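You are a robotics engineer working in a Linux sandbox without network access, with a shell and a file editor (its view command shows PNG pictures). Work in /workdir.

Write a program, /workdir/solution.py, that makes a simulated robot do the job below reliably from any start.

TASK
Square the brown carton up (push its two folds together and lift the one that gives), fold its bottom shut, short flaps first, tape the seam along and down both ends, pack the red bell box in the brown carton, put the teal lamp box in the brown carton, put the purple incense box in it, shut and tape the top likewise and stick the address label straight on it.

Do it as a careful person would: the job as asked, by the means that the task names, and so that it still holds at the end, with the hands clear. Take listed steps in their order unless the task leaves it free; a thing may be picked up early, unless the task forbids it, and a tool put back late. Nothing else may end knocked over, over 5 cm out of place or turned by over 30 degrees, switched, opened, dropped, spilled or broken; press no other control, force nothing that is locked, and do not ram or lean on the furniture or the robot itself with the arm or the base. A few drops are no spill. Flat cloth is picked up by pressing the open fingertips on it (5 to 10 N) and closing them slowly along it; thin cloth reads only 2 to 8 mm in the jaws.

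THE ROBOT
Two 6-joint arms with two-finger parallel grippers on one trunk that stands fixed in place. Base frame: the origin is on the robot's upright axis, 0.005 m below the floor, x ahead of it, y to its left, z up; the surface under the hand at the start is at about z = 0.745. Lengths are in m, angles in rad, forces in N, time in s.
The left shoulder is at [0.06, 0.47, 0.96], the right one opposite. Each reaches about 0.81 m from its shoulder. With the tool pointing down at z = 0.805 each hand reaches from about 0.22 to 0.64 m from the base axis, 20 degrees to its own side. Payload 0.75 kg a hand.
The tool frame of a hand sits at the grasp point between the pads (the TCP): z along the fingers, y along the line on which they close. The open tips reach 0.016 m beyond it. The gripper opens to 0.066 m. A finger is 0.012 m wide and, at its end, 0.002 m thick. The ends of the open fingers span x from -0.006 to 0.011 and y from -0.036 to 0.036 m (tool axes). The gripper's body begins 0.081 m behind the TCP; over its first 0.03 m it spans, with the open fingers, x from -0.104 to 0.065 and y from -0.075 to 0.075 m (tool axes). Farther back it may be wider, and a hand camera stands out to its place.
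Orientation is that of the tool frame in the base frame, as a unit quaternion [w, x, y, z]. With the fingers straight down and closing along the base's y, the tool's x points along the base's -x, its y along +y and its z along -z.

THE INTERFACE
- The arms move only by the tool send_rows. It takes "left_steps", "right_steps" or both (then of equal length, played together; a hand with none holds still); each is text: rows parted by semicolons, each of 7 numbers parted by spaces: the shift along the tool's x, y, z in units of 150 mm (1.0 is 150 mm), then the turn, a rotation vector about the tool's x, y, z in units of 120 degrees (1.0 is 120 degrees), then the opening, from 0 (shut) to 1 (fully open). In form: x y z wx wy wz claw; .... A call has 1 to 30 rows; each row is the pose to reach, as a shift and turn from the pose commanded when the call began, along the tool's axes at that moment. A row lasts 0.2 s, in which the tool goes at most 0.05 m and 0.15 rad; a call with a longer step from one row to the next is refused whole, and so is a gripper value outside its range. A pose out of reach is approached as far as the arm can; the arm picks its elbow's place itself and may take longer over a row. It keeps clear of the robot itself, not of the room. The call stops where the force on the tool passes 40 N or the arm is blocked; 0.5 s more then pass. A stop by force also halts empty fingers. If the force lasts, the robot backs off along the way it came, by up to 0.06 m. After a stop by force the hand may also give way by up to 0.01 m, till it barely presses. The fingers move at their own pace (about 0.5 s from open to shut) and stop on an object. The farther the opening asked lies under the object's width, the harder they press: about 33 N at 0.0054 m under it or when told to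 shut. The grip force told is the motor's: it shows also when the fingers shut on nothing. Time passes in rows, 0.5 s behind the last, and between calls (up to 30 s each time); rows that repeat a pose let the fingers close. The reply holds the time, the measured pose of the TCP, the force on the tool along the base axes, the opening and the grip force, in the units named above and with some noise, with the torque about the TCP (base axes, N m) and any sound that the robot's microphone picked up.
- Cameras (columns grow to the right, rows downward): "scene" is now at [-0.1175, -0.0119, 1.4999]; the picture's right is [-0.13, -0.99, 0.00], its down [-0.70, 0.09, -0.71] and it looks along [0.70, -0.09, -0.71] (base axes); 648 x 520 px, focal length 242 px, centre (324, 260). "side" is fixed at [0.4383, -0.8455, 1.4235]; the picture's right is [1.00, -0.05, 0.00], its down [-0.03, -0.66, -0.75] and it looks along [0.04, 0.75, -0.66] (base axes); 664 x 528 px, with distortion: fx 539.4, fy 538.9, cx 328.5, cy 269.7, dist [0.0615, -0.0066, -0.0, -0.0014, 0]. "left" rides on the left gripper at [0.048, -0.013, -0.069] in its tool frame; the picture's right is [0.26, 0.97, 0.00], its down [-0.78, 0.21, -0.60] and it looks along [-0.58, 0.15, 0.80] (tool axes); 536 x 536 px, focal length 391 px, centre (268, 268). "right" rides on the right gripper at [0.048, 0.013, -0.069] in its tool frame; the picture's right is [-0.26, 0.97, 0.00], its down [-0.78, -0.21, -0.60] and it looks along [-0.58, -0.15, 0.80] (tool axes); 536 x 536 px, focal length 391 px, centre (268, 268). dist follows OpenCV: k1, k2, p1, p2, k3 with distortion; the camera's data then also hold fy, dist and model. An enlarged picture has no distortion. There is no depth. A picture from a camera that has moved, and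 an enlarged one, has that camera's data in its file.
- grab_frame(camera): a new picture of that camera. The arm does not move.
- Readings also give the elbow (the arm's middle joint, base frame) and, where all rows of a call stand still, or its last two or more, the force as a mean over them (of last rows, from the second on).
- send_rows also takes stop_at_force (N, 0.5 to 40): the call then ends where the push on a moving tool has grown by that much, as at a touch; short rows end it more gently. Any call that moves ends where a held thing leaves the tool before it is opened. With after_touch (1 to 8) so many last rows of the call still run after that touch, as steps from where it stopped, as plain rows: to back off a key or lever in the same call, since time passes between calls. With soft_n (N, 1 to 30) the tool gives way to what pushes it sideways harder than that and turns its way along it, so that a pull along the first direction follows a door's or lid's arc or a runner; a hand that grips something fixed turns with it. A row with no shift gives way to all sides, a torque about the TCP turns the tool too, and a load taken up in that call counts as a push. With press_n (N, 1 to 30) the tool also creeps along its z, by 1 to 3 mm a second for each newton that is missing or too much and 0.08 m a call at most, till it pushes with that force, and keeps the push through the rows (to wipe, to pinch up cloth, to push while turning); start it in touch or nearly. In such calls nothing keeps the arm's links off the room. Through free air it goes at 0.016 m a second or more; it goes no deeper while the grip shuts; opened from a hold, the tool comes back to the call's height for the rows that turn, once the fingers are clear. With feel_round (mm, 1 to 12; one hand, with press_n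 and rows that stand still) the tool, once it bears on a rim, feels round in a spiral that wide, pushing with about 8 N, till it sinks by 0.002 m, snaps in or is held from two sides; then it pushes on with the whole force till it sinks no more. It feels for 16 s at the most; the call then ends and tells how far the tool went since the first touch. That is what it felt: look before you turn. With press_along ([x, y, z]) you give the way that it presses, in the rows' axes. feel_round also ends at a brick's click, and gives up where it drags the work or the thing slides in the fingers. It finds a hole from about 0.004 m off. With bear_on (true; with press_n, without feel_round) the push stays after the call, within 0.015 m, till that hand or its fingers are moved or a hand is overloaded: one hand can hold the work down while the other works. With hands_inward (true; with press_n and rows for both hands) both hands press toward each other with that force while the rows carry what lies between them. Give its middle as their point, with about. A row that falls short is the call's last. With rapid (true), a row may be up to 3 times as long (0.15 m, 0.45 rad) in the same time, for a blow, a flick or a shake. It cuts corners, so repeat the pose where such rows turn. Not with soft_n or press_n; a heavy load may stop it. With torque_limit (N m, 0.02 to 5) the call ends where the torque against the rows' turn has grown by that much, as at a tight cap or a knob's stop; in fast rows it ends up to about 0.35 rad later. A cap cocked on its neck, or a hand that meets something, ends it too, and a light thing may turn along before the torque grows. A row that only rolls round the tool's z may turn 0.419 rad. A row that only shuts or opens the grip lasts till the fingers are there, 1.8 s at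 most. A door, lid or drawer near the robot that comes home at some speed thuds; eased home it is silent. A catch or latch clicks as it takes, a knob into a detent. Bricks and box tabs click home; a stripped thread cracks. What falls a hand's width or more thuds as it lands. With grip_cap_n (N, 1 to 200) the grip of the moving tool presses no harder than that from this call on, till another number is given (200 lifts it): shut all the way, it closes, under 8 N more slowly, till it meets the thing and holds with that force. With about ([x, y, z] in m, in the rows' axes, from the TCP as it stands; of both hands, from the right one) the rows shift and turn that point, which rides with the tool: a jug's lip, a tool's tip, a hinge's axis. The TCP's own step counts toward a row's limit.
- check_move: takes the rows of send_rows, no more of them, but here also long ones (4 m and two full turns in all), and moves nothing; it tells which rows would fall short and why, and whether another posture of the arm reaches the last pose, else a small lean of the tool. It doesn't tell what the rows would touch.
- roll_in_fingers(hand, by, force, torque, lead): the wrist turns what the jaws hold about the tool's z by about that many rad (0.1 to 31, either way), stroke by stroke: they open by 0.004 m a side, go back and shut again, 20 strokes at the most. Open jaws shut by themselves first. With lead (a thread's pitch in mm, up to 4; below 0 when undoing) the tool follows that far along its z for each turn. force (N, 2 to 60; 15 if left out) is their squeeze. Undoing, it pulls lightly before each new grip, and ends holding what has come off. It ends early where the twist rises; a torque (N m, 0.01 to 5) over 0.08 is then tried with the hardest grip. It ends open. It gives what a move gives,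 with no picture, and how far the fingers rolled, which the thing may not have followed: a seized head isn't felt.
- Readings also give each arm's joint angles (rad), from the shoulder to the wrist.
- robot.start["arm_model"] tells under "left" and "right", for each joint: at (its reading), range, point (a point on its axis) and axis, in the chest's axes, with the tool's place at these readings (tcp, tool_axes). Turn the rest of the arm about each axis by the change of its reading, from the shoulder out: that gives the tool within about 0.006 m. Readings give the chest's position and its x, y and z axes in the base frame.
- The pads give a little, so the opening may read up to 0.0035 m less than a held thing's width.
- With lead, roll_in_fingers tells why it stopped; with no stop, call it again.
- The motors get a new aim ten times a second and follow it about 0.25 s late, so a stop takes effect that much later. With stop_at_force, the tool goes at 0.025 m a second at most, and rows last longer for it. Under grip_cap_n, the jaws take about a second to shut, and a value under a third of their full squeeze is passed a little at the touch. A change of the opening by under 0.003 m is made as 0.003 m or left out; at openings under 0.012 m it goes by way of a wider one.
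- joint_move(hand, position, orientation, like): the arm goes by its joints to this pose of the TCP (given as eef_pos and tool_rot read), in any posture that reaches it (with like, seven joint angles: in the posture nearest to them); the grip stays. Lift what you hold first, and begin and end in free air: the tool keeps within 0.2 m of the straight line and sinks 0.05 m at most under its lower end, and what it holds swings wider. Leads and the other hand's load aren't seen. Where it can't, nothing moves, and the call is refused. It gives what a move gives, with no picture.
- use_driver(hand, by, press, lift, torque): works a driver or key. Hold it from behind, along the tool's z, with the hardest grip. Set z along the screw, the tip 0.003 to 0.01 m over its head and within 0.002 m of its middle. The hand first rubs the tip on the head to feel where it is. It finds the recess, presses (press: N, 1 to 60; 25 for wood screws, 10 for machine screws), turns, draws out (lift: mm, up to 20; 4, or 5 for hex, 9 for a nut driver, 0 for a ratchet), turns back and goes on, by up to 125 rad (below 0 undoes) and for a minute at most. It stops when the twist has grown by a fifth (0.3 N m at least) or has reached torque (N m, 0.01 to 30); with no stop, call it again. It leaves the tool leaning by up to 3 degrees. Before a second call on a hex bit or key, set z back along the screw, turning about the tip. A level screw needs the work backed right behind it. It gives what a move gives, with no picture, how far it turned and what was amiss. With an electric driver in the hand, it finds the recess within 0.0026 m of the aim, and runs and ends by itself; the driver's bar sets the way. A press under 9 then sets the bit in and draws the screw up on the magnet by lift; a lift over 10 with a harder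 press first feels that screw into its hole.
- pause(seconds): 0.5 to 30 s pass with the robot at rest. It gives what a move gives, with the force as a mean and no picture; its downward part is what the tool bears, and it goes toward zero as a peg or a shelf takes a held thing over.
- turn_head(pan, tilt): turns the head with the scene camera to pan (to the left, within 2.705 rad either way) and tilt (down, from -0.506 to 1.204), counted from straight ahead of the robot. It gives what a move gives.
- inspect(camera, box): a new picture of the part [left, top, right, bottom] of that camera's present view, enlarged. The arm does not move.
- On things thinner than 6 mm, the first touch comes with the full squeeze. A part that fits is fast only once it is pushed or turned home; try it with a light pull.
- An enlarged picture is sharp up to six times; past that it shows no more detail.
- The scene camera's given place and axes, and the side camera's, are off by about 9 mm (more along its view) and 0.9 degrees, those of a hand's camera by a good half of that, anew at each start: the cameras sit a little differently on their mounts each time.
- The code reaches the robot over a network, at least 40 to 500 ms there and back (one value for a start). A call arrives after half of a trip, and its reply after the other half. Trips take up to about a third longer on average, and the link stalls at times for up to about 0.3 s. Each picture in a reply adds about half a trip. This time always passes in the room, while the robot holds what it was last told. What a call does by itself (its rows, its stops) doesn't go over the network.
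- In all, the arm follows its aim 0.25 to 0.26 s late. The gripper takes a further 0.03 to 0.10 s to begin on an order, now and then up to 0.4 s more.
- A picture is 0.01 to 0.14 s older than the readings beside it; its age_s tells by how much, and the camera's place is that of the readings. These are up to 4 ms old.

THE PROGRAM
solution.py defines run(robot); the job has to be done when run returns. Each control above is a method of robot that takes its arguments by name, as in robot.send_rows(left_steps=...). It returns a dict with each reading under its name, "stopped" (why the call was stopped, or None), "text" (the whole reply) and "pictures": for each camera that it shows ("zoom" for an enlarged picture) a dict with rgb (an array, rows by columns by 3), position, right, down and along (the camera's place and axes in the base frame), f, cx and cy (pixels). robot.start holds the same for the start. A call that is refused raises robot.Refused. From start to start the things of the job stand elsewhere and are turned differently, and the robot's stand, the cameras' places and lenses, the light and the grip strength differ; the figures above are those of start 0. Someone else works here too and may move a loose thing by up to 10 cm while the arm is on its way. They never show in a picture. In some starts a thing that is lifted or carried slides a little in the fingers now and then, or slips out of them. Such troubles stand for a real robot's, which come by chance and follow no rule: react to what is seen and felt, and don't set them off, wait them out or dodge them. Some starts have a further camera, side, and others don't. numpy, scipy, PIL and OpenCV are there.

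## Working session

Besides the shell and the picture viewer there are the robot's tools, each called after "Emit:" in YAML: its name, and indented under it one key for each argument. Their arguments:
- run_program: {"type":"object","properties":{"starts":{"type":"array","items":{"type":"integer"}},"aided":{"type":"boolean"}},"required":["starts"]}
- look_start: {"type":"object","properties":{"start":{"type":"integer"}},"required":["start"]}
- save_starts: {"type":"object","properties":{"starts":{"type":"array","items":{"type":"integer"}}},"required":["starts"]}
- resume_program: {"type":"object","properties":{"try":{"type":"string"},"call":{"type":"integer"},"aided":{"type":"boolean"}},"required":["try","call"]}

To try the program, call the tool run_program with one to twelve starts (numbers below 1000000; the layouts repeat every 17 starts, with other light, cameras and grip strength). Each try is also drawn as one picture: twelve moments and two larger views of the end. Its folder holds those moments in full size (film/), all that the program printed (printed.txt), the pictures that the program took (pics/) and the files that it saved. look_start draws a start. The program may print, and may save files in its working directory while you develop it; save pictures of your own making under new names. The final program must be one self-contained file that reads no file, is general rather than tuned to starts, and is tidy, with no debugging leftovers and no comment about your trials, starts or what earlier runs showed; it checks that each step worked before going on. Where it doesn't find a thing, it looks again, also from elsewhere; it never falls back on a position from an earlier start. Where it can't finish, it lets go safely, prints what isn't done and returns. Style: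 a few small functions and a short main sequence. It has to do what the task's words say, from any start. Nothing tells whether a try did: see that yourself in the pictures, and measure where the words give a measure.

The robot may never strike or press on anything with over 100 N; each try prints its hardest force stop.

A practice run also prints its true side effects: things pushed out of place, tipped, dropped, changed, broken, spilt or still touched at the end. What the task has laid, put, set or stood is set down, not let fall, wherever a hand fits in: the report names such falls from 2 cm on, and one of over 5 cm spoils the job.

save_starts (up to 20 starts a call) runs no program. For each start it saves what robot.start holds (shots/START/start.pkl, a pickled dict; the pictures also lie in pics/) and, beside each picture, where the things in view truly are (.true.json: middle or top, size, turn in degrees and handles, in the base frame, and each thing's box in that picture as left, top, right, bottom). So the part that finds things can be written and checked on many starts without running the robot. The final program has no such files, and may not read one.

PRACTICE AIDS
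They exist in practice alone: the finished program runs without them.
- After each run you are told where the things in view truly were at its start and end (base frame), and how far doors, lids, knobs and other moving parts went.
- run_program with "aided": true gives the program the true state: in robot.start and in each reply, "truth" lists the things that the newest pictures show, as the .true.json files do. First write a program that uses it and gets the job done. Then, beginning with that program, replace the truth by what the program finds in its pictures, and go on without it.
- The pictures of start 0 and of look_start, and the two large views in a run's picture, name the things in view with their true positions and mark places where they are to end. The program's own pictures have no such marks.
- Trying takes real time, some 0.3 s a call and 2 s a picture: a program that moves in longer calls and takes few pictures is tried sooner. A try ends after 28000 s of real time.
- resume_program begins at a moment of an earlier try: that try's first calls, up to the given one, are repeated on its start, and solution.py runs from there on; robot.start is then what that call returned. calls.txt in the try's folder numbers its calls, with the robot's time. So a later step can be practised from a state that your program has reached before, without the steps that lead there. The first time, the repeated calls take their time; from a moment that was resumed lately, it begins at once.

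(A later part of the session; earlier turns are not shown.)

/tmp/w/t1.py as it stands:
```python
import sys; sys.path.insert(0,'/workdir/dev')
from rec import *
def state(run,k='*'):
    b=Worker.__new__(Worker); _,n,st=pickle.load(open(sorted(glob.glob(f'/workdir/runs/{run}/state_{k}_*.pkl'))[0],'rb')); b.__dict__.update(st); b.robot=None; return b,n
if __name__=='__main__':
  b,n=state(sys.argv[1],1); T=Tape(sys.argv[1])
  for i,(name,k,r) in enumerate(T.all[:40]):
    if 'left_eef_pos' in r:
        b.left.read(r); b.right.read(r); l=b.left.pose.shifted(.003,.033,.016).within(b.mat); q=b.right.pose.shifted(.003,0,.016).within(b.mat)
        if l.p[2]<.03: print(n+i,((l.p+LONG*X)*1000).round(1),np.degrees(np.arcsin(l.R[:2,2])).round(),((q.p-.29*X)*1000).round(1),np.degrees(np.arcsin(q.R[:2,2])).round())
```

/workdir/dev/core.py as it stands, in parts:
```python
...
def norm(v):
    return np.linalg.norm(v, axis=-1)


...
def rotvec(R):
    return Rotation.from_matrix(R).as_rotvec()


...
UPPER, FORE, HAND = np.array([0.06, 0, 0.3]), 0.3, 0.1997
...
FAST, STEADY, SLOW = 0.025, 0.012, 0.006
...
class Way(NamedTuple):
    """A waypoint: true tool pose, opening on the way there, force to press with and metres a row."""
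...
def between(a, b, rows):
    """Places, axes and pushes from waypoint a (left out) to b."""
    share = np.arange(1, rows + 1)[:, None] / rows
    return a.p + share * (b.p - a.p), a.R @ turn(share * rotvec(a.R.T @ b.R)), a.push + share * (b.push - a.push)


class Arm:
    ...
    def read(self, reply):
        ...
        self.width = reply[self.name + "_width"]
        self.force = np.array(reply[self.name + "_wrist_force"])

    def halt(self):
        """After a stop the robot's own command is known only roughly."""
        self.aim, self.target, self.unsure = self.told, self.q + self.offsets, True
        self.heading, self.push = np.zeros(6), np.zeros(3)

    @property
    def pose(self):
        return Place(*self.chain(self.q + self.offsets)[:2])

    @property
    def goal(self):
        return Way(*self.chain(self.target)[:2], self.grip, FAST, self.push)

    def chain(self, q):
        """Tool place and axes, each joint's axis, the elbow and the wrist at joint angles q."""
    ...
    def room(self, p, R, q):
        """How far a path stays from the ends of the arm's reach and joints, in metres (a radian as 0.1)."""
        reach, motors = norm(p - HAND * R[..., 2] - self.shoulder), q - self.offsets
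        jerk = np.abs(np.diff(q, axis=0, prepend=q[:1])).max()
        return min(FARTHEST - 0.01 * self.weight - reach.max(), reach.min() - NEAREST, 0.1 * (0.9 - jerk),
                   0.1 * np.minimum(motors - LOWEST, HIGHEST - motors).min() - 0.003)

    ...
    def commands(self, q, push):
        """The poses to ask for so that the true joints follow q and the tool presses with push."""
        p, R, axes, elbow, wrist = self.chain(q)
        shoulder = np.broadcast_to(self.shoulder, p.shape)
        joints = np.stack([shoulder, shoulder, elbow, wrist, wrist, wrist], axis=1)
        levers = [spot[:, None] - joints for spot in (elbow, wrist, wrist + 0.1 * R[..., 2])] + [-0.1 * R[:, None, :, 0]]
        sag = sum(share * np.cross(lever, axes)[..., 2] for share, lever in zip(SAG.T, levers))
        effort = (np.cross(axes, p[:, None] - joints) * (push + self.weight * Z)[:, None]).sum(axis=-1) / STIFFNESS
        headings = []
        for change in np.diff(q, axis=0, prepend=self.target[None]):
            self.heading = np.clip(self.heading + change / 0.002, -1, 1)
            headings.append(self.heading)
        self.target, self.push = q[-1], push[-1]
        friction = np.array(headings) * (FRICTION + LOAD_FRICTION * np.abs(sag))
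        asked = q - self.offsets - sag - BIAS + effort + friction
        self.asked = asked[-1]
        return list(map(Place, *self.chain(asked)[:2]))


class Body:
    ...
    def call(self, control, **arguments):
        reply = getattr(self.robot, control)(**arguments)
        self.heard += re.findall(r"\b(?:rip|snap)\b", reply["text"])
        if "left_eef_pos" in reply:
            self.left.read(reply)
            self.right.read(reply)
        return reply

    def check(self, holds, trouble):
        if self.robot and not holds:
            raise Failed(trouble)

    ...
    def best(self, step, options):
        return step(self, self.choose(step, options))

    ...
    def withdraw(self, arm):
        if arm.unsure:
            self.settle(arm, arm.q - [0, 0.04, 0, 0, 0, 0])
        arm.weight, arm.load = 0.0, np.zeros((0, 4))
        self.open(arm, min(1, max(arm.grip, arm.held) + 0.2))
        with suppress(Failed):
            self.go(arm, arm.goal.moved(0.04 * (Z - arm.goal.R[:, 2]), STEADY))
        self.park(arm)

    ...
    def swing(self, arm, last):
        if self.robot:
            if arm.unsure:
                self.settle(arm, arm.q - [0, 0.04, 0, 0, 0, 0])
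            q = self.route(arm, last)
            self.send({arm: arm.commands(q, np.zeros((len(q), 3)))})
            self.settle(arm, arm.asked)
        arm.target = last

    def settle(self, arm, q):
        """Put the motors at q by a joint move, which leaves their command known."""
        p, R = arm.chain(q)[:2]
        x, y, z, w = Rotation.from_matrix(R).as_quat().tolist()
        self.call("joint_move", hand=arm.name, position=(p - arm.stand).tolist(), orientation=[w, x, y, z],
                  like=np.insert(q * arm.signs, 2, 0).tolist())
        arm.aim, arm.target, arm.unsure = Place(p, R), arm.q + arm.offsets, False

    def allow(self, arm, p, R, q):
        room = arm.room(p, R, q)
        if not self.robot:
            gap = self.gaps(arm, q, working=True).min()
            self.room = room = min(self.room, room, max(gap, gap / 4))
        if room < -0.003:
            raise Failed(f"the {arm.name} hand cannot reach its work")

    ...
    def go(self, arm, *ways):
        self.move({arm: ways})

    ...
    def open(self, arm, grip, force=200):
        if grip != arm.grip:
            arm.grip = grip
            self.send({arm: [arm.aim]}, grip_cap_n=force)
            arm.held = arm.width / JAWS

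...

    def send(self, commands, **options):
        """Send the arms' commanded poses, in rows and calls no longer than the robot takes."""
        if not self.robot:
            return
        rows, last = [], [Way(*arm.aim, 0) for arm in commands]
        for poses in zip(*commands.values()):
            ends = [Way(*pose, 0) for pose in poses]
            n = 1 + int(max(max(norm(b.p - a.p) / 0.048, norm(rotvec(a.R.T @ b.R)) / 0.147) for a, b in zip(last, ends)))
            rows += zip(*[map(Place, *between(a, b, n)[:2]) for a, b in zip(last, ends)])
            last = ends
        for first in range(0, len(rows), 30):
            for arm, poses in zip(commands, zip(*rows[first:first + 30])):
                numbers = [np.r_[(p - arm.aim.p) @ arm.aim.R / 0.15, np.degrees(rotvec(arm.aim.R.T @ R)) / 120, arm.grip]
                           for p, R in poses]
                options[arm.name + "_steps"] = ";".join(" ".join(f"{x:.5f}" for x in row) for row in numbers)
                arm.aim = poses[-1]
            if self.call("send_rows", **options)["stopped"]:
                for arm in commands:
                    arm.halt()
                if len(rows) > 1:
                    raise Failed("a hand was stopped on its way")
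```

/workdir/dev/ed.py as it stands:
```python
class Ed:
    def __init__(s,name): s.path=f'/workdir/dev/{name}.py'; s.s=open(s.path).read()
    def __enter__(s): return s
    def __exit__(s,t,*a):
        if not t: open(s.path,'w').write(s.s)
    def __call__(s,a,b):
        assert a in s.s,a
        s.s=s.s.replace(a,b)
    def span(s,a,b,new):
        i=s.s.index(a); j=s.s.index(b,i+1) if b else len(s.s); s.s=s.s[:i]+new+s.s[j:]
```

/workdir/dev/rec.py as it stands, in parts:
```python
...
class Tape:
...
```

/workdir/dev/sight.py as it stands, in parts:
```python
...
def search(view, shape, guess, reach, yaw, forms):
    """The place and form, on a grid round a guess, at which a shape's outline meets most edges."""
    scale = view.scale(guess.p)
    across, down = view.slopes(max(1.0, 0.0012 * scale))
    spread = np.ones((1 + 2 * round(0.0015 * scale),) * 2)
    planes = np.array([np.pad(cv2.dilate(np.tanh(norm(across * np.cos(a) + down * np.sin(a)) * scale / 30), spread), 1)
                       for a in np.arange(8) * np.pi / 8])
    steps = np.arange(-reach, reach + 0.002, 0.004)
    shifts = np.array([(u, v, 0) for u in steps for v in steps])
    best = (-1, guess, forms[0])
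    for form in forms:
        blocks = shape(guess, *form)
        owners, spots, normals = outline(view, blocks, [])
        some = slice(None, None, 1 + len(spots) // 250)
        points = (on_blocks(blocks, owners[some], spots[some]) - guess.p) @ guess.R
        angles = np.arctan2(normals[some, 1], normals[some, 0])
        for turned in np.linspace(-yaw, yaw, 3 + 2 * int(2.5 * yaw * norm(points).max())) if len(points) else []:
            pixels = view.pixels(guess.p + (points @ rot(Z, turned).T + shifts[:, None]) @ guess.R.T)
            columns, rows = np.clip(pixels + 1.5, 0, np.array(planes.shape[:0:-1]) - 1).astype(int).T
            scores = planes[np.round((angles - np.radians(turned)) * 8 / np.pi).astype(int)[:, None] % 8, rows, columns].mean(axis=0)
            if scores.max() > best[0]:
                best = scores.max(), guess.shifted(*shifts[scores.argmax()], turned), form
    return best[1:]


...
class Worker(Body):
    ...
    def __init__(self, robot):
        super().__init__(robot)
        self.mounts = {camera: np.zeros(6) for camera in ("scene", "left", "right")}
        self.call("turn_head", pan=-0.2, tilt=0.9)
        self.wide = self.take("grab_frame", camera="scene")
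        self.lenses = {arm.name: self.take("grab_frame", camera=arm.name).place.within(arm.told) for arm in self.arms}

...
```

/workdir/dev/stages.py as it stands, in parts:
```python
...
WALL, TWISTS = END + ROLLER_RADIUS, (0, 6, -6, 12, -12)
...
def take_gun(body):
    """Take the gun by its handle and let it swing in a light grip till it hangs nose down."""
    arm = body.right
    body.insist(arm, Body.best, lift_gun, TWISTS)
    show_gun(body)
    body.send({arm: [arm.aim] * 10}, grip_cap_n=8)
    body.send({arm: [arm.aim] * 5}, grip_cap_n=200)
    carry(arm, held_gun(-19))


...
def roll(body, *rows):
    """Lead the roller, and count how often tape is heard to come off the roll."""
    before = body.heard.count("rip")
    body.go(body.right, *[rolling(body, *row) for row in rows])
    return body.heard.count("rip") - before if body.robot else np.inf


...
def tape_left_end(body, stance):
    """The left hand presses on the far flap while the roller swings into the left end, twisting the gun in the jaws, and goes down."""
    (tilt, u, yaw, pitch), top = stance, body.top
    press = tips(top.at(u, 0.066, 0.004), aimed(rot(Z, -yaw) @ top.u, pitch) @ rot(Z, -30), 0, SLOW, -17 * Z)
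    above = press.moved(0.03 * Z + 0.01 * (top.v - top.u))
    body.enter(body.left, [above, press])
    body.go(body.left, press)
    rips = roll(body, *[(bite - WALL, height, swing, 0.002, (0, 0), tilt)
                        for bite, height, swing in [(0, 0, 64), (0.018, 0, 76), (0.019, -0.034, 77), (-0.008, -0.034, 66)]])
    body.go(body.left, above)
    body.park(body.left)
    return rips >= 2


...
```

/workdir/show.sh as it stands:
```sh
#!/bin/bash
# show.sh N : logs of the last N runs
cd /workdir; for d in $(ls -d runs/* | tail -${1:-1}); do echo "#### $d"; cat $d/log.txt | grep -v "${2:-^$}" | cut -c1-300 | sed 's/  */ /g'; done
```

Emit:
resume_program:
  try: "082_start3"
  call: 274
  aided: true

```text
start 3: the program ran to its end; ended at 1249 s after 173 calls; force stops 1, the hardest at 40 N; side effects: order gun is still touched; picture: runs/083_start3/film.png
truly, at the start (base frame, m): brown carton middle [0.44, -0.084, 0.751], turned -83.0 degrees; red bell box middle [0.527, 0.228, 0.799], turned -94.0 degrees; brown carton inside top [0.395, -0.09, 0.838], turned -83.0 degrees; teal lamp box middle [0.521, 0.128, 0.791], turned -94.0 degrees; purple incense box middle [0.609, 0.172, 0.779], turned -94.0 degrees; address label middle [0.384, 0.188, 0.837], turned -94.0 degrees; brown carton left bottom flap middle [0.346, -0.061, 0.758], turned to 0.0 degrees (shut 90.0, open 0.0); brown carton front bottom flap middle [0.346, -0.096, 0.751], turned to 0.0 degrees (shut 90.0, open 0.0); brown carton left wall middle [0.435, -0.049, 0.758], turned to 2.0 degrees (shut 90.0, open 0.0); brown carton back bottom flap middle [0.368, -0.265, 0.761], turned to 0.0 degrees (shut 90.0, open 0.0); label feeder middle [0.41, 0.186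, 0.799], turned -94.0 degrees; brown carton back wall middle [0.461, -0.253, 0.761], turned to 178.0 degrees (shut 90.0, open 0.0); brown carton right bottom flap middle [0.376, -0.299, 0.754], turned to -0.0 degrees (shut 90.0, open 0.0); brown carton left top flap middle [0.524, -0.038, 0.758], turned to 0.0 degrees (shut 90.0, open 0.0); brown carton front top flap middle [0.533, -0.073, 0.751], turned to 0.0 degrees (shut 90.0, open 0.0); brown carton right wall middle [0.465, -0.288, 0.754], turned to 2.0 degrees (shut 90.0, open 0.0)
truly, at the end (base frame, m): brown carton middle [0.474, -0.075, 0.802], turned -71.0 degrees; red bell box middle [0.43, -0.032, 0.794], turned -71.0 degrees; teal lamp box middle [0.449, -0.09, 0.783], turned -161.0 degrees; purple incense box middle [0.348, -0.088, 0.774], turned -71.0 degrees; address label middle [0.384, 0.189, 0.837], turned -94.0 degrees; red tape gun middle [0.322, 0.118, 0.893], turned -73.0 degrees; label feeder middle [0.41, 0.187, 0.799], turned -94.0 degrees; brown carton left wall middle [0.353, 0.009, 0.802], turned to 88.5 degrees (shut 90.0, open 0.0); brown carton left top flap middle [0.368, -0.031, 0.849], turned to 90.0 degrees (shut 90.0, open 0.0); order board middle [0.479, 0.182, 0.755], turned -94.0 degrees; brown carton left bottom flap middle [0.368, -0.031, 0.755], turned to 89.7 degrees (shut 90.0, open 0.0); brown carton front top flap middle [0.433, -0.089, 0.852], turned to 90.3 degrees (shut 90.0, open 0.0); brown carton back top flap middle [0.352, -0.122, 0.852], turned to 90.2 degrees (shut 90.0, open 0.0); brown carton back wall middle [0.312, -0.136, 0.802], turned to 91.5 degrees (shut 90.0, open 0.0); brown carton front bottom flap middle [0.433, -0.089, 0.751], turned to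 90.0 degrees (shut 90.0, open 0.0); brown carton back bottom flap middle [0.352, -0.122, 0.751], turned to 90.0 degrees (shut 90.0, open 0.0)
truly, parts that move: brown carton left bottom flap turns from 90 (shut) to 0 (open) degrees: 0 at the start, 0 to 90 on the way, 89.7 at the end; brown carton front bottom flap turns from 90 (shut) to 0 (open) degrees: 0 at the start, 0 to 90.3 on the way, 90 at the end; brown carton left wall turns from 90 (shut) to 0 (open) degrees: 2 at the start, 2 to 88.5 on the way, 88.5 at the end; brown carton back bottom flap turns from 90 (shut) to 0 (open) degrees: 0 at the start, 0 to 90.3 on the way, 90 at the end; brown carton back wall turns from 90 (shut) to 0 (open) degrees: 178 at the start, 91.5 to 178 on the way, 91.5 at the end; brown carton right bottom flap turns from 90 (shut) to 0 (open) degrees: -0 at the start, -0 to 90.4 on the way, 89.7 at the end; brown carton left top flap turns from 90 (shut) to 0 (open) degrees: 0 at the start, 0 to 91.4 on the way, 90 at the end; brown carton front top flap turns from 90 (shut) to 0 (open) degrees: 0 at the start, -0.9 to 90.3 on the way, 90.3 at the end
```

```bash
cd /workdir; ./show.sh 1 "lambda"
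```

```text
#### runs/083_start3
resume 082_start3/state_8_274_t774.0.pkl 774.0
== 8 pack call 274 t=774
[275] red bell box [0.8] moved[ 0 -1] -1 0.075 err[ 0 -1] -1 
[279] red bell box [0.86] moved[0 0] 0 0.075 err[ 0 -1] -1 
[288] red bell box [0.66] moved[-1 -2] 1 0.075 err[0 1] 0 
[291] red bell box [0.66] moved[0 0] 0 0.075 err[0 0] 0 
[300] standing carton [0.84] moved[1 1] -0 91.5 err[1 0 0] -1 90 bbf=90 rbf=90
[301] teal lamp box [0.88] moved[0 0] -0 0.06 err[1 0] 0 
[304] teal lamp box [0.82] moved[0 0] 0 0.06 err[1 0] 0 
[313] teal lamp box [0.97] moved[ 1 -2] -1 0.06 err[1 1] -1 
[317] teal lamp box [0.91] moved[0 0] -0 0.06 err[1 0] -1 
[326] standing carton [0.78] moved[-1 -1] 0 91.2 err[0 0 0] -1 90 bbf=90 rbf=90
[327] purple incense box [0.83] moved[0 0] 0 0.036 err[ 0 -1] -0 
[330] purple incense box [0.77] moved[0 0] -0 0.036 err[ 0 -1] -0 
[339] purple incense box [0.68] moved[-4 -7] 0 0.042 err[-6 0] -1 
[343] purple incense box [0.88] moved[1 3] -0 0.042 err[-2 0] -1 
[352] standing carton [0.83] moved[1 1] -0 91.5 err[1 0 0] -1 90 bbf=90 rbf=90
[358] standing carton [0.82] moved[-1 -1] -2 91.2 err[0 0 0] -0 90 bbf=90 fbf=90 lbf=90 rbf=90
== 9 fold_flaps call 359 t=1004
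[371] overbend:256: stopped in row 1 (right hand): the held thing left the tool; the commanded pose is now the measured one
[375] standing carton [0.77] moved[ 0 -2] 1 90.2 err[ 2 -4 0] -1 90 bbf=90 fbf=90 lbf=90 ltf=88 lw=88 rbf=90 rtf=90
[403] standing carton [0.76] moved[1 3] -1 91.6 err[0 0 0] -1 90 bbf=90 btf=90 fbf=90 ftf=90 lbf=90 ltf=90 lw=88 rbf=90 rtf=90
== 10 take_gun call 404 t=1120
 chose lift_gun 0 room 14 cpu 0
[409] tape gun [0.9] moved[ 1 -2] -1 err[-1 1] 0 
== 11 lay_tape call 419 t=1160
[422] tape gun in the hand [0.7] moved[6 0] 1 err[-1 0 0] -28 
[423] standing carton [0.75] moved[0 0] 0 91.6 err[0 0 0] -1 90 bbf=90 btf=90 fbf=90 ftf=90 lbf=90 ltf=90 lw=88 rbf=90 rtf=90
[426] rips 1 fk 135,0,-40 -65 true 135,-4,-41 -65 dh 0,2,0 F7,-6,-5
[428] rips 3 fk 111,1,26 -8 true 111,3,24 -8 dh -1,-1,-2 F-1,-2,-15
[430] rips 6 fk -2,0,14 -9 true -8,-2,14 -11 dh 0,-2,-2 F-5,-9,7
[436] rips 5 fk -147,0,9 54 true -150,-2,1 52 dh 2,-5,-2 F-2,-14,-1
 chose tape_left_end [6, -0.07, 43, 38] room 13 cpu 0
[442] roll:375: heard: rip, rip, snap, rip, rip
[443] rips 4 fk -145,-1,-31 65 true -164,8,-61 55 dh 5,-6,2 F0,-2,-11
[447] roll:375: stopped in row 4 (right hand): the force on the tool passed its limit at 40 N (the readings are from after the stop); the commanded pose is now the measured one
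FAILED Failed('a hand was stopped on its way') send:457 < follow:425 < move:409 < go:412 < roll:375 < tape_left_half:408 < lay_tape:424 [0.474, -0.075, 0.802] y-71.0 t90 bbf=90 btf=90 fbf=90 ftf=90 lbf=90 ltf=90 lw=88
```

```bash
cd /workdir; tail -2 runs/076_start3/trace.txt | cut -c1-60; tail -7 runs/083_start3/trace.txt | cut -c1-75; cat > /tmp/w/t4.py <<'E'
from t1 import *
T=Tape('076_start3')
for n,k,r in T.all[-2:]: print(r['left_eef_pos'],r['right_eef_pos'],[l for l in r['text'].split('\n') if not l.startswith(('left_','right_','chest','head'))])
E
cd /tmp/w; python3 t4.py | cut -c1-900
```

```text
231 603  | l F[ 4  1 23] w0 | r F[ 2 36 -6] w22 [0.278, -0.1
232 604  | l F[-4  3  0] w0 | r F[ 0  2 -2] w22 [0.278, -0.1
441 1230 roll:375 | l F[-7 12 25] w0 | r F[ 0  6 -1] w23 [0.474, -0.075, 0.
442 1236 roll:375 | l F[-7 10 26] w0 | r F[ -2 -10  -4] w24 [0.474, -0.075,
443 1240 roll:375 | l F[-8 10 26] w0 | r F[  0  -2 -11] w24 [0.474, -0.075,
444 1241 tape_left_end:396 | l F[-2  0 -6] w0 | r F[ -1  -3 -12] w24 [0.474
445 1246 tape_left_end:397 | l F[10 -1  7] w0 | r F[  0  -2 -11] w24 [0.474
446 1247 tape_left_end:397 | l F[10 -3  8] w0 | r F[  0  -1 -10] w24 [0.474
447 1249 roll:375 | l F[0 0 0] w0 | r F[ -2 -17   0] w24 [0.474, -0.075, 0.
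[0.4079, -0.0103, 0.9595] [0.2693, 0.1795, 1.0479] ['time_s: 603.1', "right joints allow a turn about the tool's z of: [5.585, -0.349]"]
[0.408, -0.0106, 0.9598] [0.2704, 0.1782, 1.0377] ['time_s: 604.2', "right joints allow a turn about the tool's z of: [5.585, -0.349]", 'stops so far: 1, the hardest at 40 N', 'stopped in row 3 (right hand): the force on the tool passed its limit at 40 N (the readings are from after the stop); the commanded pose is now the measured one']
```

View /workdir/runs/083_start3/film/11_1249s.png

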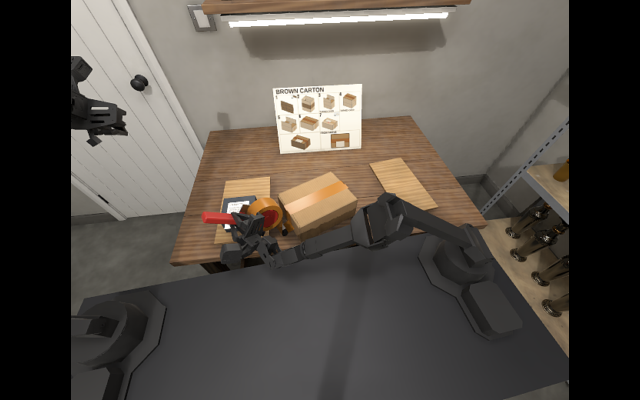

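```bash
cd /workdir
python3 - <<'E'
import sys; sys.path.insert(0,'dev')
from ed import Ed
with Ed('core') as e:
    e.span("    def halt(self):","    @property\n    def pose",'''    def halt(self):
        """Aim at staying where the arm is."""
        self.target, self.heading = self.q + self.offsets, np.zeros(6)
        self.aim, = self.commands(self.target[None], np.zeros((1, 3)))

    def reach(self, p, R):
        return norm(p - HAND * R[..., 2] - self.shoulder)

''')
    e("norm(p - HAND * R[..., 2] - self.shoulder), q - self.offsets","self.reach(p, R), q - self.offsets")
    e("        self.asked = asked[-1]\n","")
    e("""        if arm.unsure:
            self.settle(arm, arm.q - [0, 0.04, 0, 0, 0, 0])
        arm.weight""","        arm.weight")
    e("""            if arm.unsure:
                self.settle(arm, arm.q - [0, 0.04, 0, 0, 0, 0])
""","")
    e("self.settle(arm, arm.asked)","self.settle(arm)")
    e.span("    def settle(self","    def allow",'''    def settle(self, arm):
        """Bring the motors to their aim by a joint move, since rows count from a command that drifts and that a stop resets."""
        x, y, z, w = Rotation.from_matrix(arm.aim.R).as_quat().tolist()
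        with suppress(self.robot.Refused):
            self.call("joint_move", hand=arm.name, position=(arm.aim.p - arm.stand).tolist(), orientation=[w, x, y, z],
                      like=np.insert(arm.q * arm.signs, 2, 0).tolist())

''')
    s=e.s if hasattr(e,'s') else None
s=open('dev/core.py').read(); i=s.index("    def send(self")
s=s[:i]+'''    def send(self, commands, **options):
        """Send the arms' commanded poses. Near full stretch friction reads as force, so there the arms go on after a stop."""
        rows, stops = cut_rows(commands) if self.robot else [], 0
        while rows:
            for arm, poses in zip(commands, zip(*rows[:30])):
                numbers = [np.r_[(p - arm.aim.p) @ arm.aim.R / 0.15, np.degrees(rotvec(arm.aim.R.T @ R)) / 120, arm.grip]
                           for p, R in poses]
                options[arm.name + "_steps"] = ";".join(" ".join(f"{x:.5f}" for x in row) for row in numbers)
            stopped = self.call("send_rows", **options)["stopped"] or ""
            done = int((re.findall(r"row (\\d+)", stopped) or [30])[0])
            for arm, pose in zip(commands, rows[:max(done, 1)][-1]):
                arm.aim = pose
            if stopped:
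                stops += 1
                friction = "force" in stopped and any(arm.name in stopped and arm.reach(*arm.pose) > 0.5 for arm in self.arms)
                self.recover([] if "grip_cap_n" in options or friction and stops < 4 else commands)
            rows = rows[done:]

    def recover(self, blocked):
        for arm in blocked:
            arm.halt()
        for arm in self.arms:
            self.settle(arm)
        self.check(not blocked, "a hand was stopped on its way")


def cut_rows(commands):
    """The arms' commanded poses in rows that the robot takes, and in short ones where an arm is nearly stretched."""
    def length(arm, a, b):
        stretch = abs(arm.reach(*a) - arm.reach(*b)) / max(0.002, 0.15 * (0.575 - 0.008 * arm.weight - arm.reach(*a)))
        return max(norm(b.p - a.p) / 0.048, norm(rotvec(a.R.T @ b.R)) / 0.147, stretch)

    rows, last = [], [arm.aim for arm in commands]
    for poses in zip(*commands.values()):
        n = 1 + int(max(map(length, commands, last, poses)))
        rows += zip(*[map(Place, *between(Way(*a, 0), Way(*b, 0), n)[:2]) for a, b in zip(last, poses)])
        last = poses
    return rows
'''
open('dev/core.py','w').write(s)
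with Ed('sight') as e:
    e("""        arm.halt()
    return mat""","""        arm.halt()
        body.settle(arm)
    return mat""")
    e("""        self.call("turn_head",""","""        self.recover([])
        self.call("turn_head",""")
    e("if scores.max() > best[0]:\n                best = scores.max(),","scores *= 1 if form is forms[0] else 0.93\n            if scores.max() > best[0]:\n                best = scores.max(),")
with Ed('stages') as e:
    e.span("    rips = roll(body, *[(bite - WALL","    body.go(body.left, above)",'''    rips = roll(body, (0.003 - WALL, -0.003, 66, 0.003, (0, 0), tilt))
    for bite in np.arange(0.008, 0.021, 0.003):
        rips += roll(body, (bite - WALL, -0.005, 66 + 600 * bite, 0.002, (0, 0), tilt))
        if rips:
            break
    rips += roll(body, (bite + 0.002 - WALL, -0.034, 78, 0.002, (0, 0), tilt), (-0.008 - WALL, -0.036, 70, 0.003, (0, 0), tilt))
''')
    e("    body.send({arm: [arm.aim] * 10}, grip_cap_n=8)","    body.send({arm: [arm.aim] * 10}, grip_cap_n=8)")
E
grep -n "unsure\|asked" dev/core.py dev/sight.py dev/stages.py
```

```text
dev/core.py:256:        asked = q - self.offsets - sag - BIAS + effort + friction
dev/core.py:257:        return list(map(Place, *self.chain(asked)[:2]))
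```

Emit:
resume_program:
  try: "083_start3"
  call: 419
  aided: true

```text
start 3: the program ran to its end; ended at 1145 s after 2 calls; force stops 4, the hardest at 70 N; side effects: boxed incense was dropped, not set down; purple incense box was let fall 16 cm into its place; picture: runs/084_start3/film.png
truly, at the start (base frame, m): brown carton middle [0.44, -0.084, 0.751], turned -83.0 degrees; red bell box middle [0.527, 0.228, 0.799], turned -94.0 degrees; brown carton inside top [0.395, -0.09, 0.838], turned -83.0 degrees; teal lamp box middle [0.521, 0.128, 0.791], turned -94.0 degrees; purple incense box middle [0.609, 0.172, 0.779], turned -94.0 degrees; address label middle [0.384, 0.188, 0.837], turned -94.0 degrees; brown carton left bottom flap middle [0.346, -0.061, 0.758], turned to 0.0 degrees (shut 90.0, open 0.0); brown carton front bottom flap middle [0.346, -0.096, 0.751], turned to 0.0 degrees (shut 90.0, open 0.0); brown carton left wall middle [0.435, -0.049, 0.758], turned to 2.0 degrees (shut 90.0, open 0.0); brown carton back bottom flap middle [0.368, -0.265, 0.761], turned to 0.0 degrees (shut 90.0, open 0.0); label feeder middle [0.41, 0.186, 0.799], turned -94.0 degrees; brown carton back wall middle [0.461, -0.253, 0.761], turned to 178.0 degrees (shut 90.0, open 0.0); brown carton right bottom flap middle [0.376, -0.299, 0.754], turned to -0.0 degrees (shut 90.0, open 0.0); brown carton left top flap middle [0.524, -0.038, 0.758], turned to 0.0 degrees (shut 90.0, open 0.0); brown carton front top flap middle [0.533, -0.073, 0.751], turned to 0.0 degrees (shut 90.0, open 0.0); brown carton right wall middle [0.465, -0.288, 0.754], turned to 2.0 degrees (shut 90.0, open 0.0)
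truly, at the end (base frame, m): brown carton middle [0.469, -0.219, 0.802], turned -88.0 degrees; red bell box middle [0.438, -0.164, 0.794], turned -86.0 degrees; teal lamp box middle [0.348, -0.046, 0.779], turned -170.0 degrees; purple incense box middle [0.267, -0.137, 0.767], turned 87.0 degrees; address label middle [0.384, 0.189, 0.837], turned -94.0 degrees; brown carton left wall middle [0.378, -0.102, 0.802], turned to 88.5 degrees (shut 90.0, open 0.0); brown carton left top flap middle [0.378, -0.101, 0.892], turned to -1.2 degrees (shut 90.0, open 0.0); brown carton left bottom flap middle [0.38, -0.145, 0.755], turned to 89.7 degrees (shut 90.0, open 0.0); brown carton back wall middle [0.295, -0.229, 0.802], turned to 91.5 degrees (shut 90.0, open 0.0); brown carton back top flap middle [0.294, -0.229, 0.896], turned to -1.3 degrees (shut 90.0, open 0.0); brown carton back bottom flap middle [0.338, -0.228, 0.751], turned to 89.9 degrees (shut 90.0, open 0.0); brown carton front bottom flap middle [0.425, -0.22, 0.751], turned to 89.9 degrees (shut 90.0, open 0.0); brown carton front top flap middle [0.47, -0.219, 0.896], turned to -1.4 degrees (shut 90.0, open 0.0); label feeder middle [0.41, 0.187, 0.799], turned -94.0 degrees; order board middle [0.479, 0.182, 0.755], turned -94.0 degrees; brown carton right top flap middle [0.384, -0.309, 0.872], turned to 57.3 degrees (shut 90.0, open 0.0)
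truly, parts that move: brown carton left bottom flap turns from 90 (shut) to 0 (open) degrees: 0 at the start, 0 to 89.9 on the way, 89.7 at the end; brown carton front bottom flap turns from 90 (shut) to 0 (open) degrees: 0 at the start, 0 to 90.2 on the way, 89.9 at the end; brown carton left wall turns from 90 (shut) to 0 (open) degrees: 2 at the start, 2 to 88.5 on the way, 88.5 at the end; brown carton back bottom flap turns from 90 (shut) to 0 (open) degrees: 0 at the start, 0 to 90.2 on the way, 89.9 at the end; brown carton back wall turns from 90 (shut) to 0 (open) degrees: 178 at the start, 91.5 to 178 on the way, 91.5 at the end; brown carton right bottom flap turns from 90 (shut) to 0 (open) degrees: -0 at the start, -0 to 89.9 on the way, 89.7 at the end; brown carton left top flap turns from 90 (shut) to 0 (open) degrees: 0 at the start, -5.1 to 12.4 on the way, -1.2 at the end; brown carton front top flap turns from 90 (shut) to 0 (open) degrees: 0 at the start, -2.3 to 4.4 on the way, -1.4 at the end
```

```bash
cd /workdir; ./show.sh 1 "lambda" | sed 's/ [bflr][bt]f=90//g'
```

```text
#### runs/084_start3
resume 083_start3/state_11_419_t1160.0.pkl 1143.7
== 11 lay_tape call 419 t=1144
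[420] REFUSED joint_move it found no way there; nothing moved
FAILED Failed('the tape gun is not in the hand') check:284 < find_held_gun:360 < lay_tape:419 [0.469, -0.219, 0.802] y-88.0 t90 lw=88 rtf=57
```

```bash
cd /workdir; ls; wc -l dev/*.py; cat dev/stub.py; cat dev/rec.py; cat show.sh
```

```text
dev
mont.py
pics
runs
shots
show.sh
solution.py
start0
    16 dev/calfit.py
    21 dev/calfit2.py
   471 dev/core.py
   266 dev/core_v1.py
   103 dev/dbg.py
    25 dev/diag.py
    15 dev/dry.py
    10 dev/ed.py
    16 dev/handview.py
    85 dev/kin.py
     7 dev/kp.py
    19 dev/layouts.py
   111 dev/lib.py
    28 dev/ortho.py
    54 dev/plan.py
    60 dev/pnp.py
   126 dev/rec.py
    37 dev/servo.py
    21 dev/servofit.py
   332 dev/sight.py
   302 dev/sight_v1.py
   563 dev/stages.py
   158 dev/stages_v1.py
     3 dev/stub.py
  2849 total
import sys; sys.path.insert(0,'/workdir/dev')
from rec import *
def run(robot): drive(robot)
"""Record / replay robot replies, stage-wise resume (practice only)."""
import pickle,os,time,copy,traceback,glob,sys
import numpy as np
from stages import *
import sight,stages,core
np.set_printoptions(precision=4, suppress=True, linewidth=200)
def log(*a):
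    with open('log.txt','a') as f: print(*a,file=f)
class Rec:
    def __init__(s,robot,n=0):
        s.robot,s.start,s.Refused,s.n,s.truth=robot,robot.start,robot.Refused,n,{}; s.f=open('replies.pkl','wb'); s.keep('start',{},s.start)
    def keep(s,name,k,r):
        if s.f: pickle.dump((name,k,r),s.f); s.f.flush()
        s.time=r.get('time_s',getattr(s,'time',0))
        for t in r.get('truth') or []: s.truth[t['name']]=dict(t,n=s.n)
    time=0
    def __getattr__(s,name):
        if name.startswith('_'): raise AttributeError(name)
        def f(**k):
            try: r=getattr(s.robot,name)(**k)
            except s.Refused as e: log(f'[{s.n}] REFUSED',name,e); raise
            s.n+=1; s.keep(name,k,r)
            extra=[l for l in r['text'].split('\n') if not l.startswith(('left_','right_','chest','head pan','time_s','left joints allow','right joints allow','taken','stops so far','stopped in')) and 'of its own' not in l]
            if extra and all('heard: rip' in x and 'snap' not in x for x in extra) and not r['stopped']: extra=[]
            if extra or r['stopped']: log(f'[{s.n}] {where()}:',r['stopped'] or '',*extra)
            if 'left_eef_pos' in r:
                with open('trace.txt','a') as g: print(s.n,round(s.time),where(),*[f"| {a[0]} F{np.round(r[a+'_wrist_force']).astype(int)} w{r[a+'_width']*1000:.0f}" for a in ('left','right')],s.parts(),file=g)
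            return r
        return f
    def parts(s):
        c=s.truth.get('brown carton')
        return (f"{c['centre']} y{c['yaw']} t{c['tilt']} " if c and c['n']==s.n else '')+' '.join(''.join(w[0] for w in k.split()[2:])+f"={t['now']:.0f}" for k,t in sorted(s.truth.items()) if 'now' in t and t['n']==s.n and abs(t['now'])>1.5 and k[13:] not in('back wall','right wall'))
def where():
    return '/'.join(f'{x.name}:{x.lineno}' for x in [x for x in traceback.extract_stack() if 'stages' in x.filename and x.name[0]!='<'][-1:])
class Tape:
    Refused=KeyError
    def __init__(s,run):
        s.all=[]; f=open(f'/workdir/runs/{run}/replies.pkl','rb')
        try:
            while 1: s.all.append(pickle.load(f))
        except EOFError: pass
        s.start=s.all[0][2]; s.i=0
    def __getattr__(s,name):
        if name.startswith('_'): raise AttributeError(name)
        def f(**k):
            pic=lambda n:n in('inspect','grab_frame')
            if pic(name):
                s.i+=1
                while not pic(s.all[s.i][0]): s.i+=1
                return s.all[s.i][2]
            while s.i+1<len(s.all) and not pic(s.all[s.i+1][0]): s.i+=1
            return next(r for n,_,r in s.all[s.i::-1] if not pic(n))
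        return f
def az(P): return np.degrees(np.arctan2(P.R[1,0],P.R[0,0]))
def draw(view,blocks,hiders,name,edges=None):
    im=np.ascontiguousarray(view.rgb[...,::-1]); o,sp,n=outline(view,blocks,hiders)
    for p in view.pixels(on_blocks(blocks,o,sp)): cv2.circle(im,tuple((p*16).astype(int).tolist()),10,(255,0,0),-1,cv2.LINE_AA,4)
    os.makedirs(os.path.dirname(name),exist_ok=True); cv2.imwrite(name,im)
def instrument(R):
    rf,fd,ch=sight.refine,Worker.find,Body.choose; last={}
    def refine(view,shape,*a):
        out=rf(view,shape,*a); last['s']=last.get('s',[])+[round(float(out[1]),2)]
        if len(a[3])<6: draw(view,shape(*out[0]),a[2],f'p/{R.n:03d}.png')
        return out
    def find(b,name,shape,guess,*a,**k):
        if not b.robot: return fd(b,name,shape,guess,*a,**k)
        last['s']=[]
        try: out=fd(b,name,shape,guess,*a,**k)
        except Failed: log(f'[{R.n}] NOT FOUND',name,last['s']); raise
        P=out[0]; d=P.within(guess); t=R.truth.get({'tape gun':'red tape gun','tape gun in the hand':'red tape gun'}.get(name,'brown carton' if 'carton' in name else name)); err=''
        if t and t['n']>=R.n-2:
            G=getattr(b,'gauge',BASE); c=G.at(*np.ravel(t.get('handles') or t['centre'])); e=P.p-c
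            if 'standing' in name:
                far=WIDE*rot(Z,out[1])@X+[0,CARD/2,0]; e=min((P.at(*s*far[:2],-HALF)-c for s in(1,-1)),key=norm)
            err=f"err{(e*1000).round().astype(int)[:3 if 'hand' in name or 'standing' in name else 2]} {(az(P)-az(G)-t['yaw']+45)%90-45:.0f}"
        log(f'[{R.n}] {name}',last['s'],f'moved{(d.p*1000).round().astype(int)[:2]} {az(d):.0f}',*[round(float(x),3 if x<1 else 1) for x in out[1:]],err,R.parts().split(' t')[-1] if 'carton' in name else '')
        return out
    def choose(b,step,options):
        t=time.process_time(); o=ch(b,step,options)
        if b.robot:
            P=o if isinstance(o,Place) else None
            log('   chose',getattr(step,'func',step).__name__,(P.within(b.board).p[:2].round(2),round(az(P.within(b.board))),'az',round(az(P))) if P else [x for x in o if not isinstance(x,Place)] if isinstance(o,tuple) else o,'room',round(1000*b.rehearse(step,o)),f'cpu {time.process_time()-t:.0f}')
        return o
    def calibrate(b,mat):
        M=sight.calibrate(b,mat); c=R.truth.get('brown carton')
        if c:
            w=R.truth.get('brown carton right wall'); d=np.subtract(w['centre'],c['centre']) if w else rot(Z,c['yaw'])@X
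            b.gauge=M@BASE.within(Place(np.r_[c['centre'][:2],M.p[2]],rot(Z,np.degrees(np.arctan2(d[1],d[0]))))); log('   gauge',((M.p-c['centre']+.00175*Z)*1000).round(1),round(az(b.gauge),2),(1000*b.left.stand).round(),(1000*b.right.stand).round())
        return M
    rl=stages.roll
    def roll(b,*rows):
        n=rl(b,*rows)
        if b.robot and (n or len(rows[-1])>4): log(f'[{R.n}] rips',n,gun_truth(b,R))
        return n
    stages.roll=roll
    sight.refine,Worker.find,Body.choose,stages.calibrate=refine,find,choose,calibrate
STEPS=['survey','square','set_square','fold_flaps','take_gun','lay_tape','return_gun','turn_upright','pack','fold_flaps','take_gun','lay_tape','return_gun','stick_label']
def state_file(robot):
    t=robot.start.get('time_s',1e9); s=os.getcwd().split('_')[-1]
    if t<1: return None
    return min(sorted(glob.glob(f'/workdir/runs/*_{s}/state_*_t*.pkl'))[::-1],key=lambda f:abs(float(f[:-4].split('_t')[-1])-t))
def drive(robot,last=99):
    resume=state_file(robot)
    if resume: log('resume',resume[14:],robot.start.get('time_s'))
    if resume:
        k,n,state=pickle.load(open(resume,'rb')); R=Rec(robot,n); instrument(R)
        b=Worker.__new__(Worker); b.__dict__.update(state); b.robot=R
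    else: k=0; R=Rec(robot); instrument(R); b=Worker(R)
    for i in range(k,min(last+1,len(STEPS))):
        pickle.dump((i,R.n,{a:v for a,v in b.__dict__.items() if a!='robot'}),open(f'state_{i}_{R.n}_t{R.time:.1f}.pkl','wb'))
        log(f'== {i} {STEPS[i]} call {R.n} t={R.time:.0f}')
        try: getattr(stages,STEPS[i])(b)
        except Exception as e:
            log('FAILED',repr(e),' < '.join(f'{x.name}:{x.lineno}' for x in traceback.extract_tb(e.__traceback__)[::-1] if 'rec.py' not in x.filename),R.parts()); break
        b.wait(0.5)
    else: pickle.dump((i+1,R.n,{a:v for a,v in b.__dict__.items() if a!='robot'}),open(f'state_{i+1}_{R.n}_t{R.time:.1f}.pkl','wb')); log(f'== end call {R.n} t={R.time:.0f}')
    return b
def restore(robot):
    k,n,state=pickle.load(open(state_file(robot),'rb')); R=Rec(robot,n); instrument(R)
    b=Worker.__new__(Worker); b.__dict__.update(state); b.robot=R; return b,R
def gun_truth(b,R):
    """true roller place/swing in the carton's axes, and what the arm believes"""
    t=R.truth['red tape gun']; G,top=b.gauge,b.top; h=(G.at(*t['handles'][0])-top.p)@top.R; d=(G.at(*t['centre'])-top.p)@top.R-h; a=np.arctan2(d[0],-d[2])-np.arctan2(17,93.5)
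    q=h+.234*np.array([np.sin(a),0,-np.cos(a)])-.033*np.array([np.cos(a),0,np.sin(a)]); q[1]+=2.5*(d[1]-.0005)
    P=(b.right.pose@b.right.gun); g=P.shifted(*ROLLER).within(top); f=lambda x:','.join(str(round(1000*y)) for y in x)
    return f"fk {f(g.p)} {np.degrees(np.arctan2(g.u[0],-g.u[2])):.0f} true {f(q)} {np.degrees(a):.0f} dh {f(h-P.within(top).p)} F{f(b.right.force/1000)}"
#!/bin/bash
# show.sh N : logs of the last N runs
cd /workdir; for d in $(ls -d runs/* | tail -${1:-1}); do echo "#### $d"; cat $d/log.txt | grep -v "${2:-^$}" | cut -c1-300 | sed 's/  */ /g'; done
```

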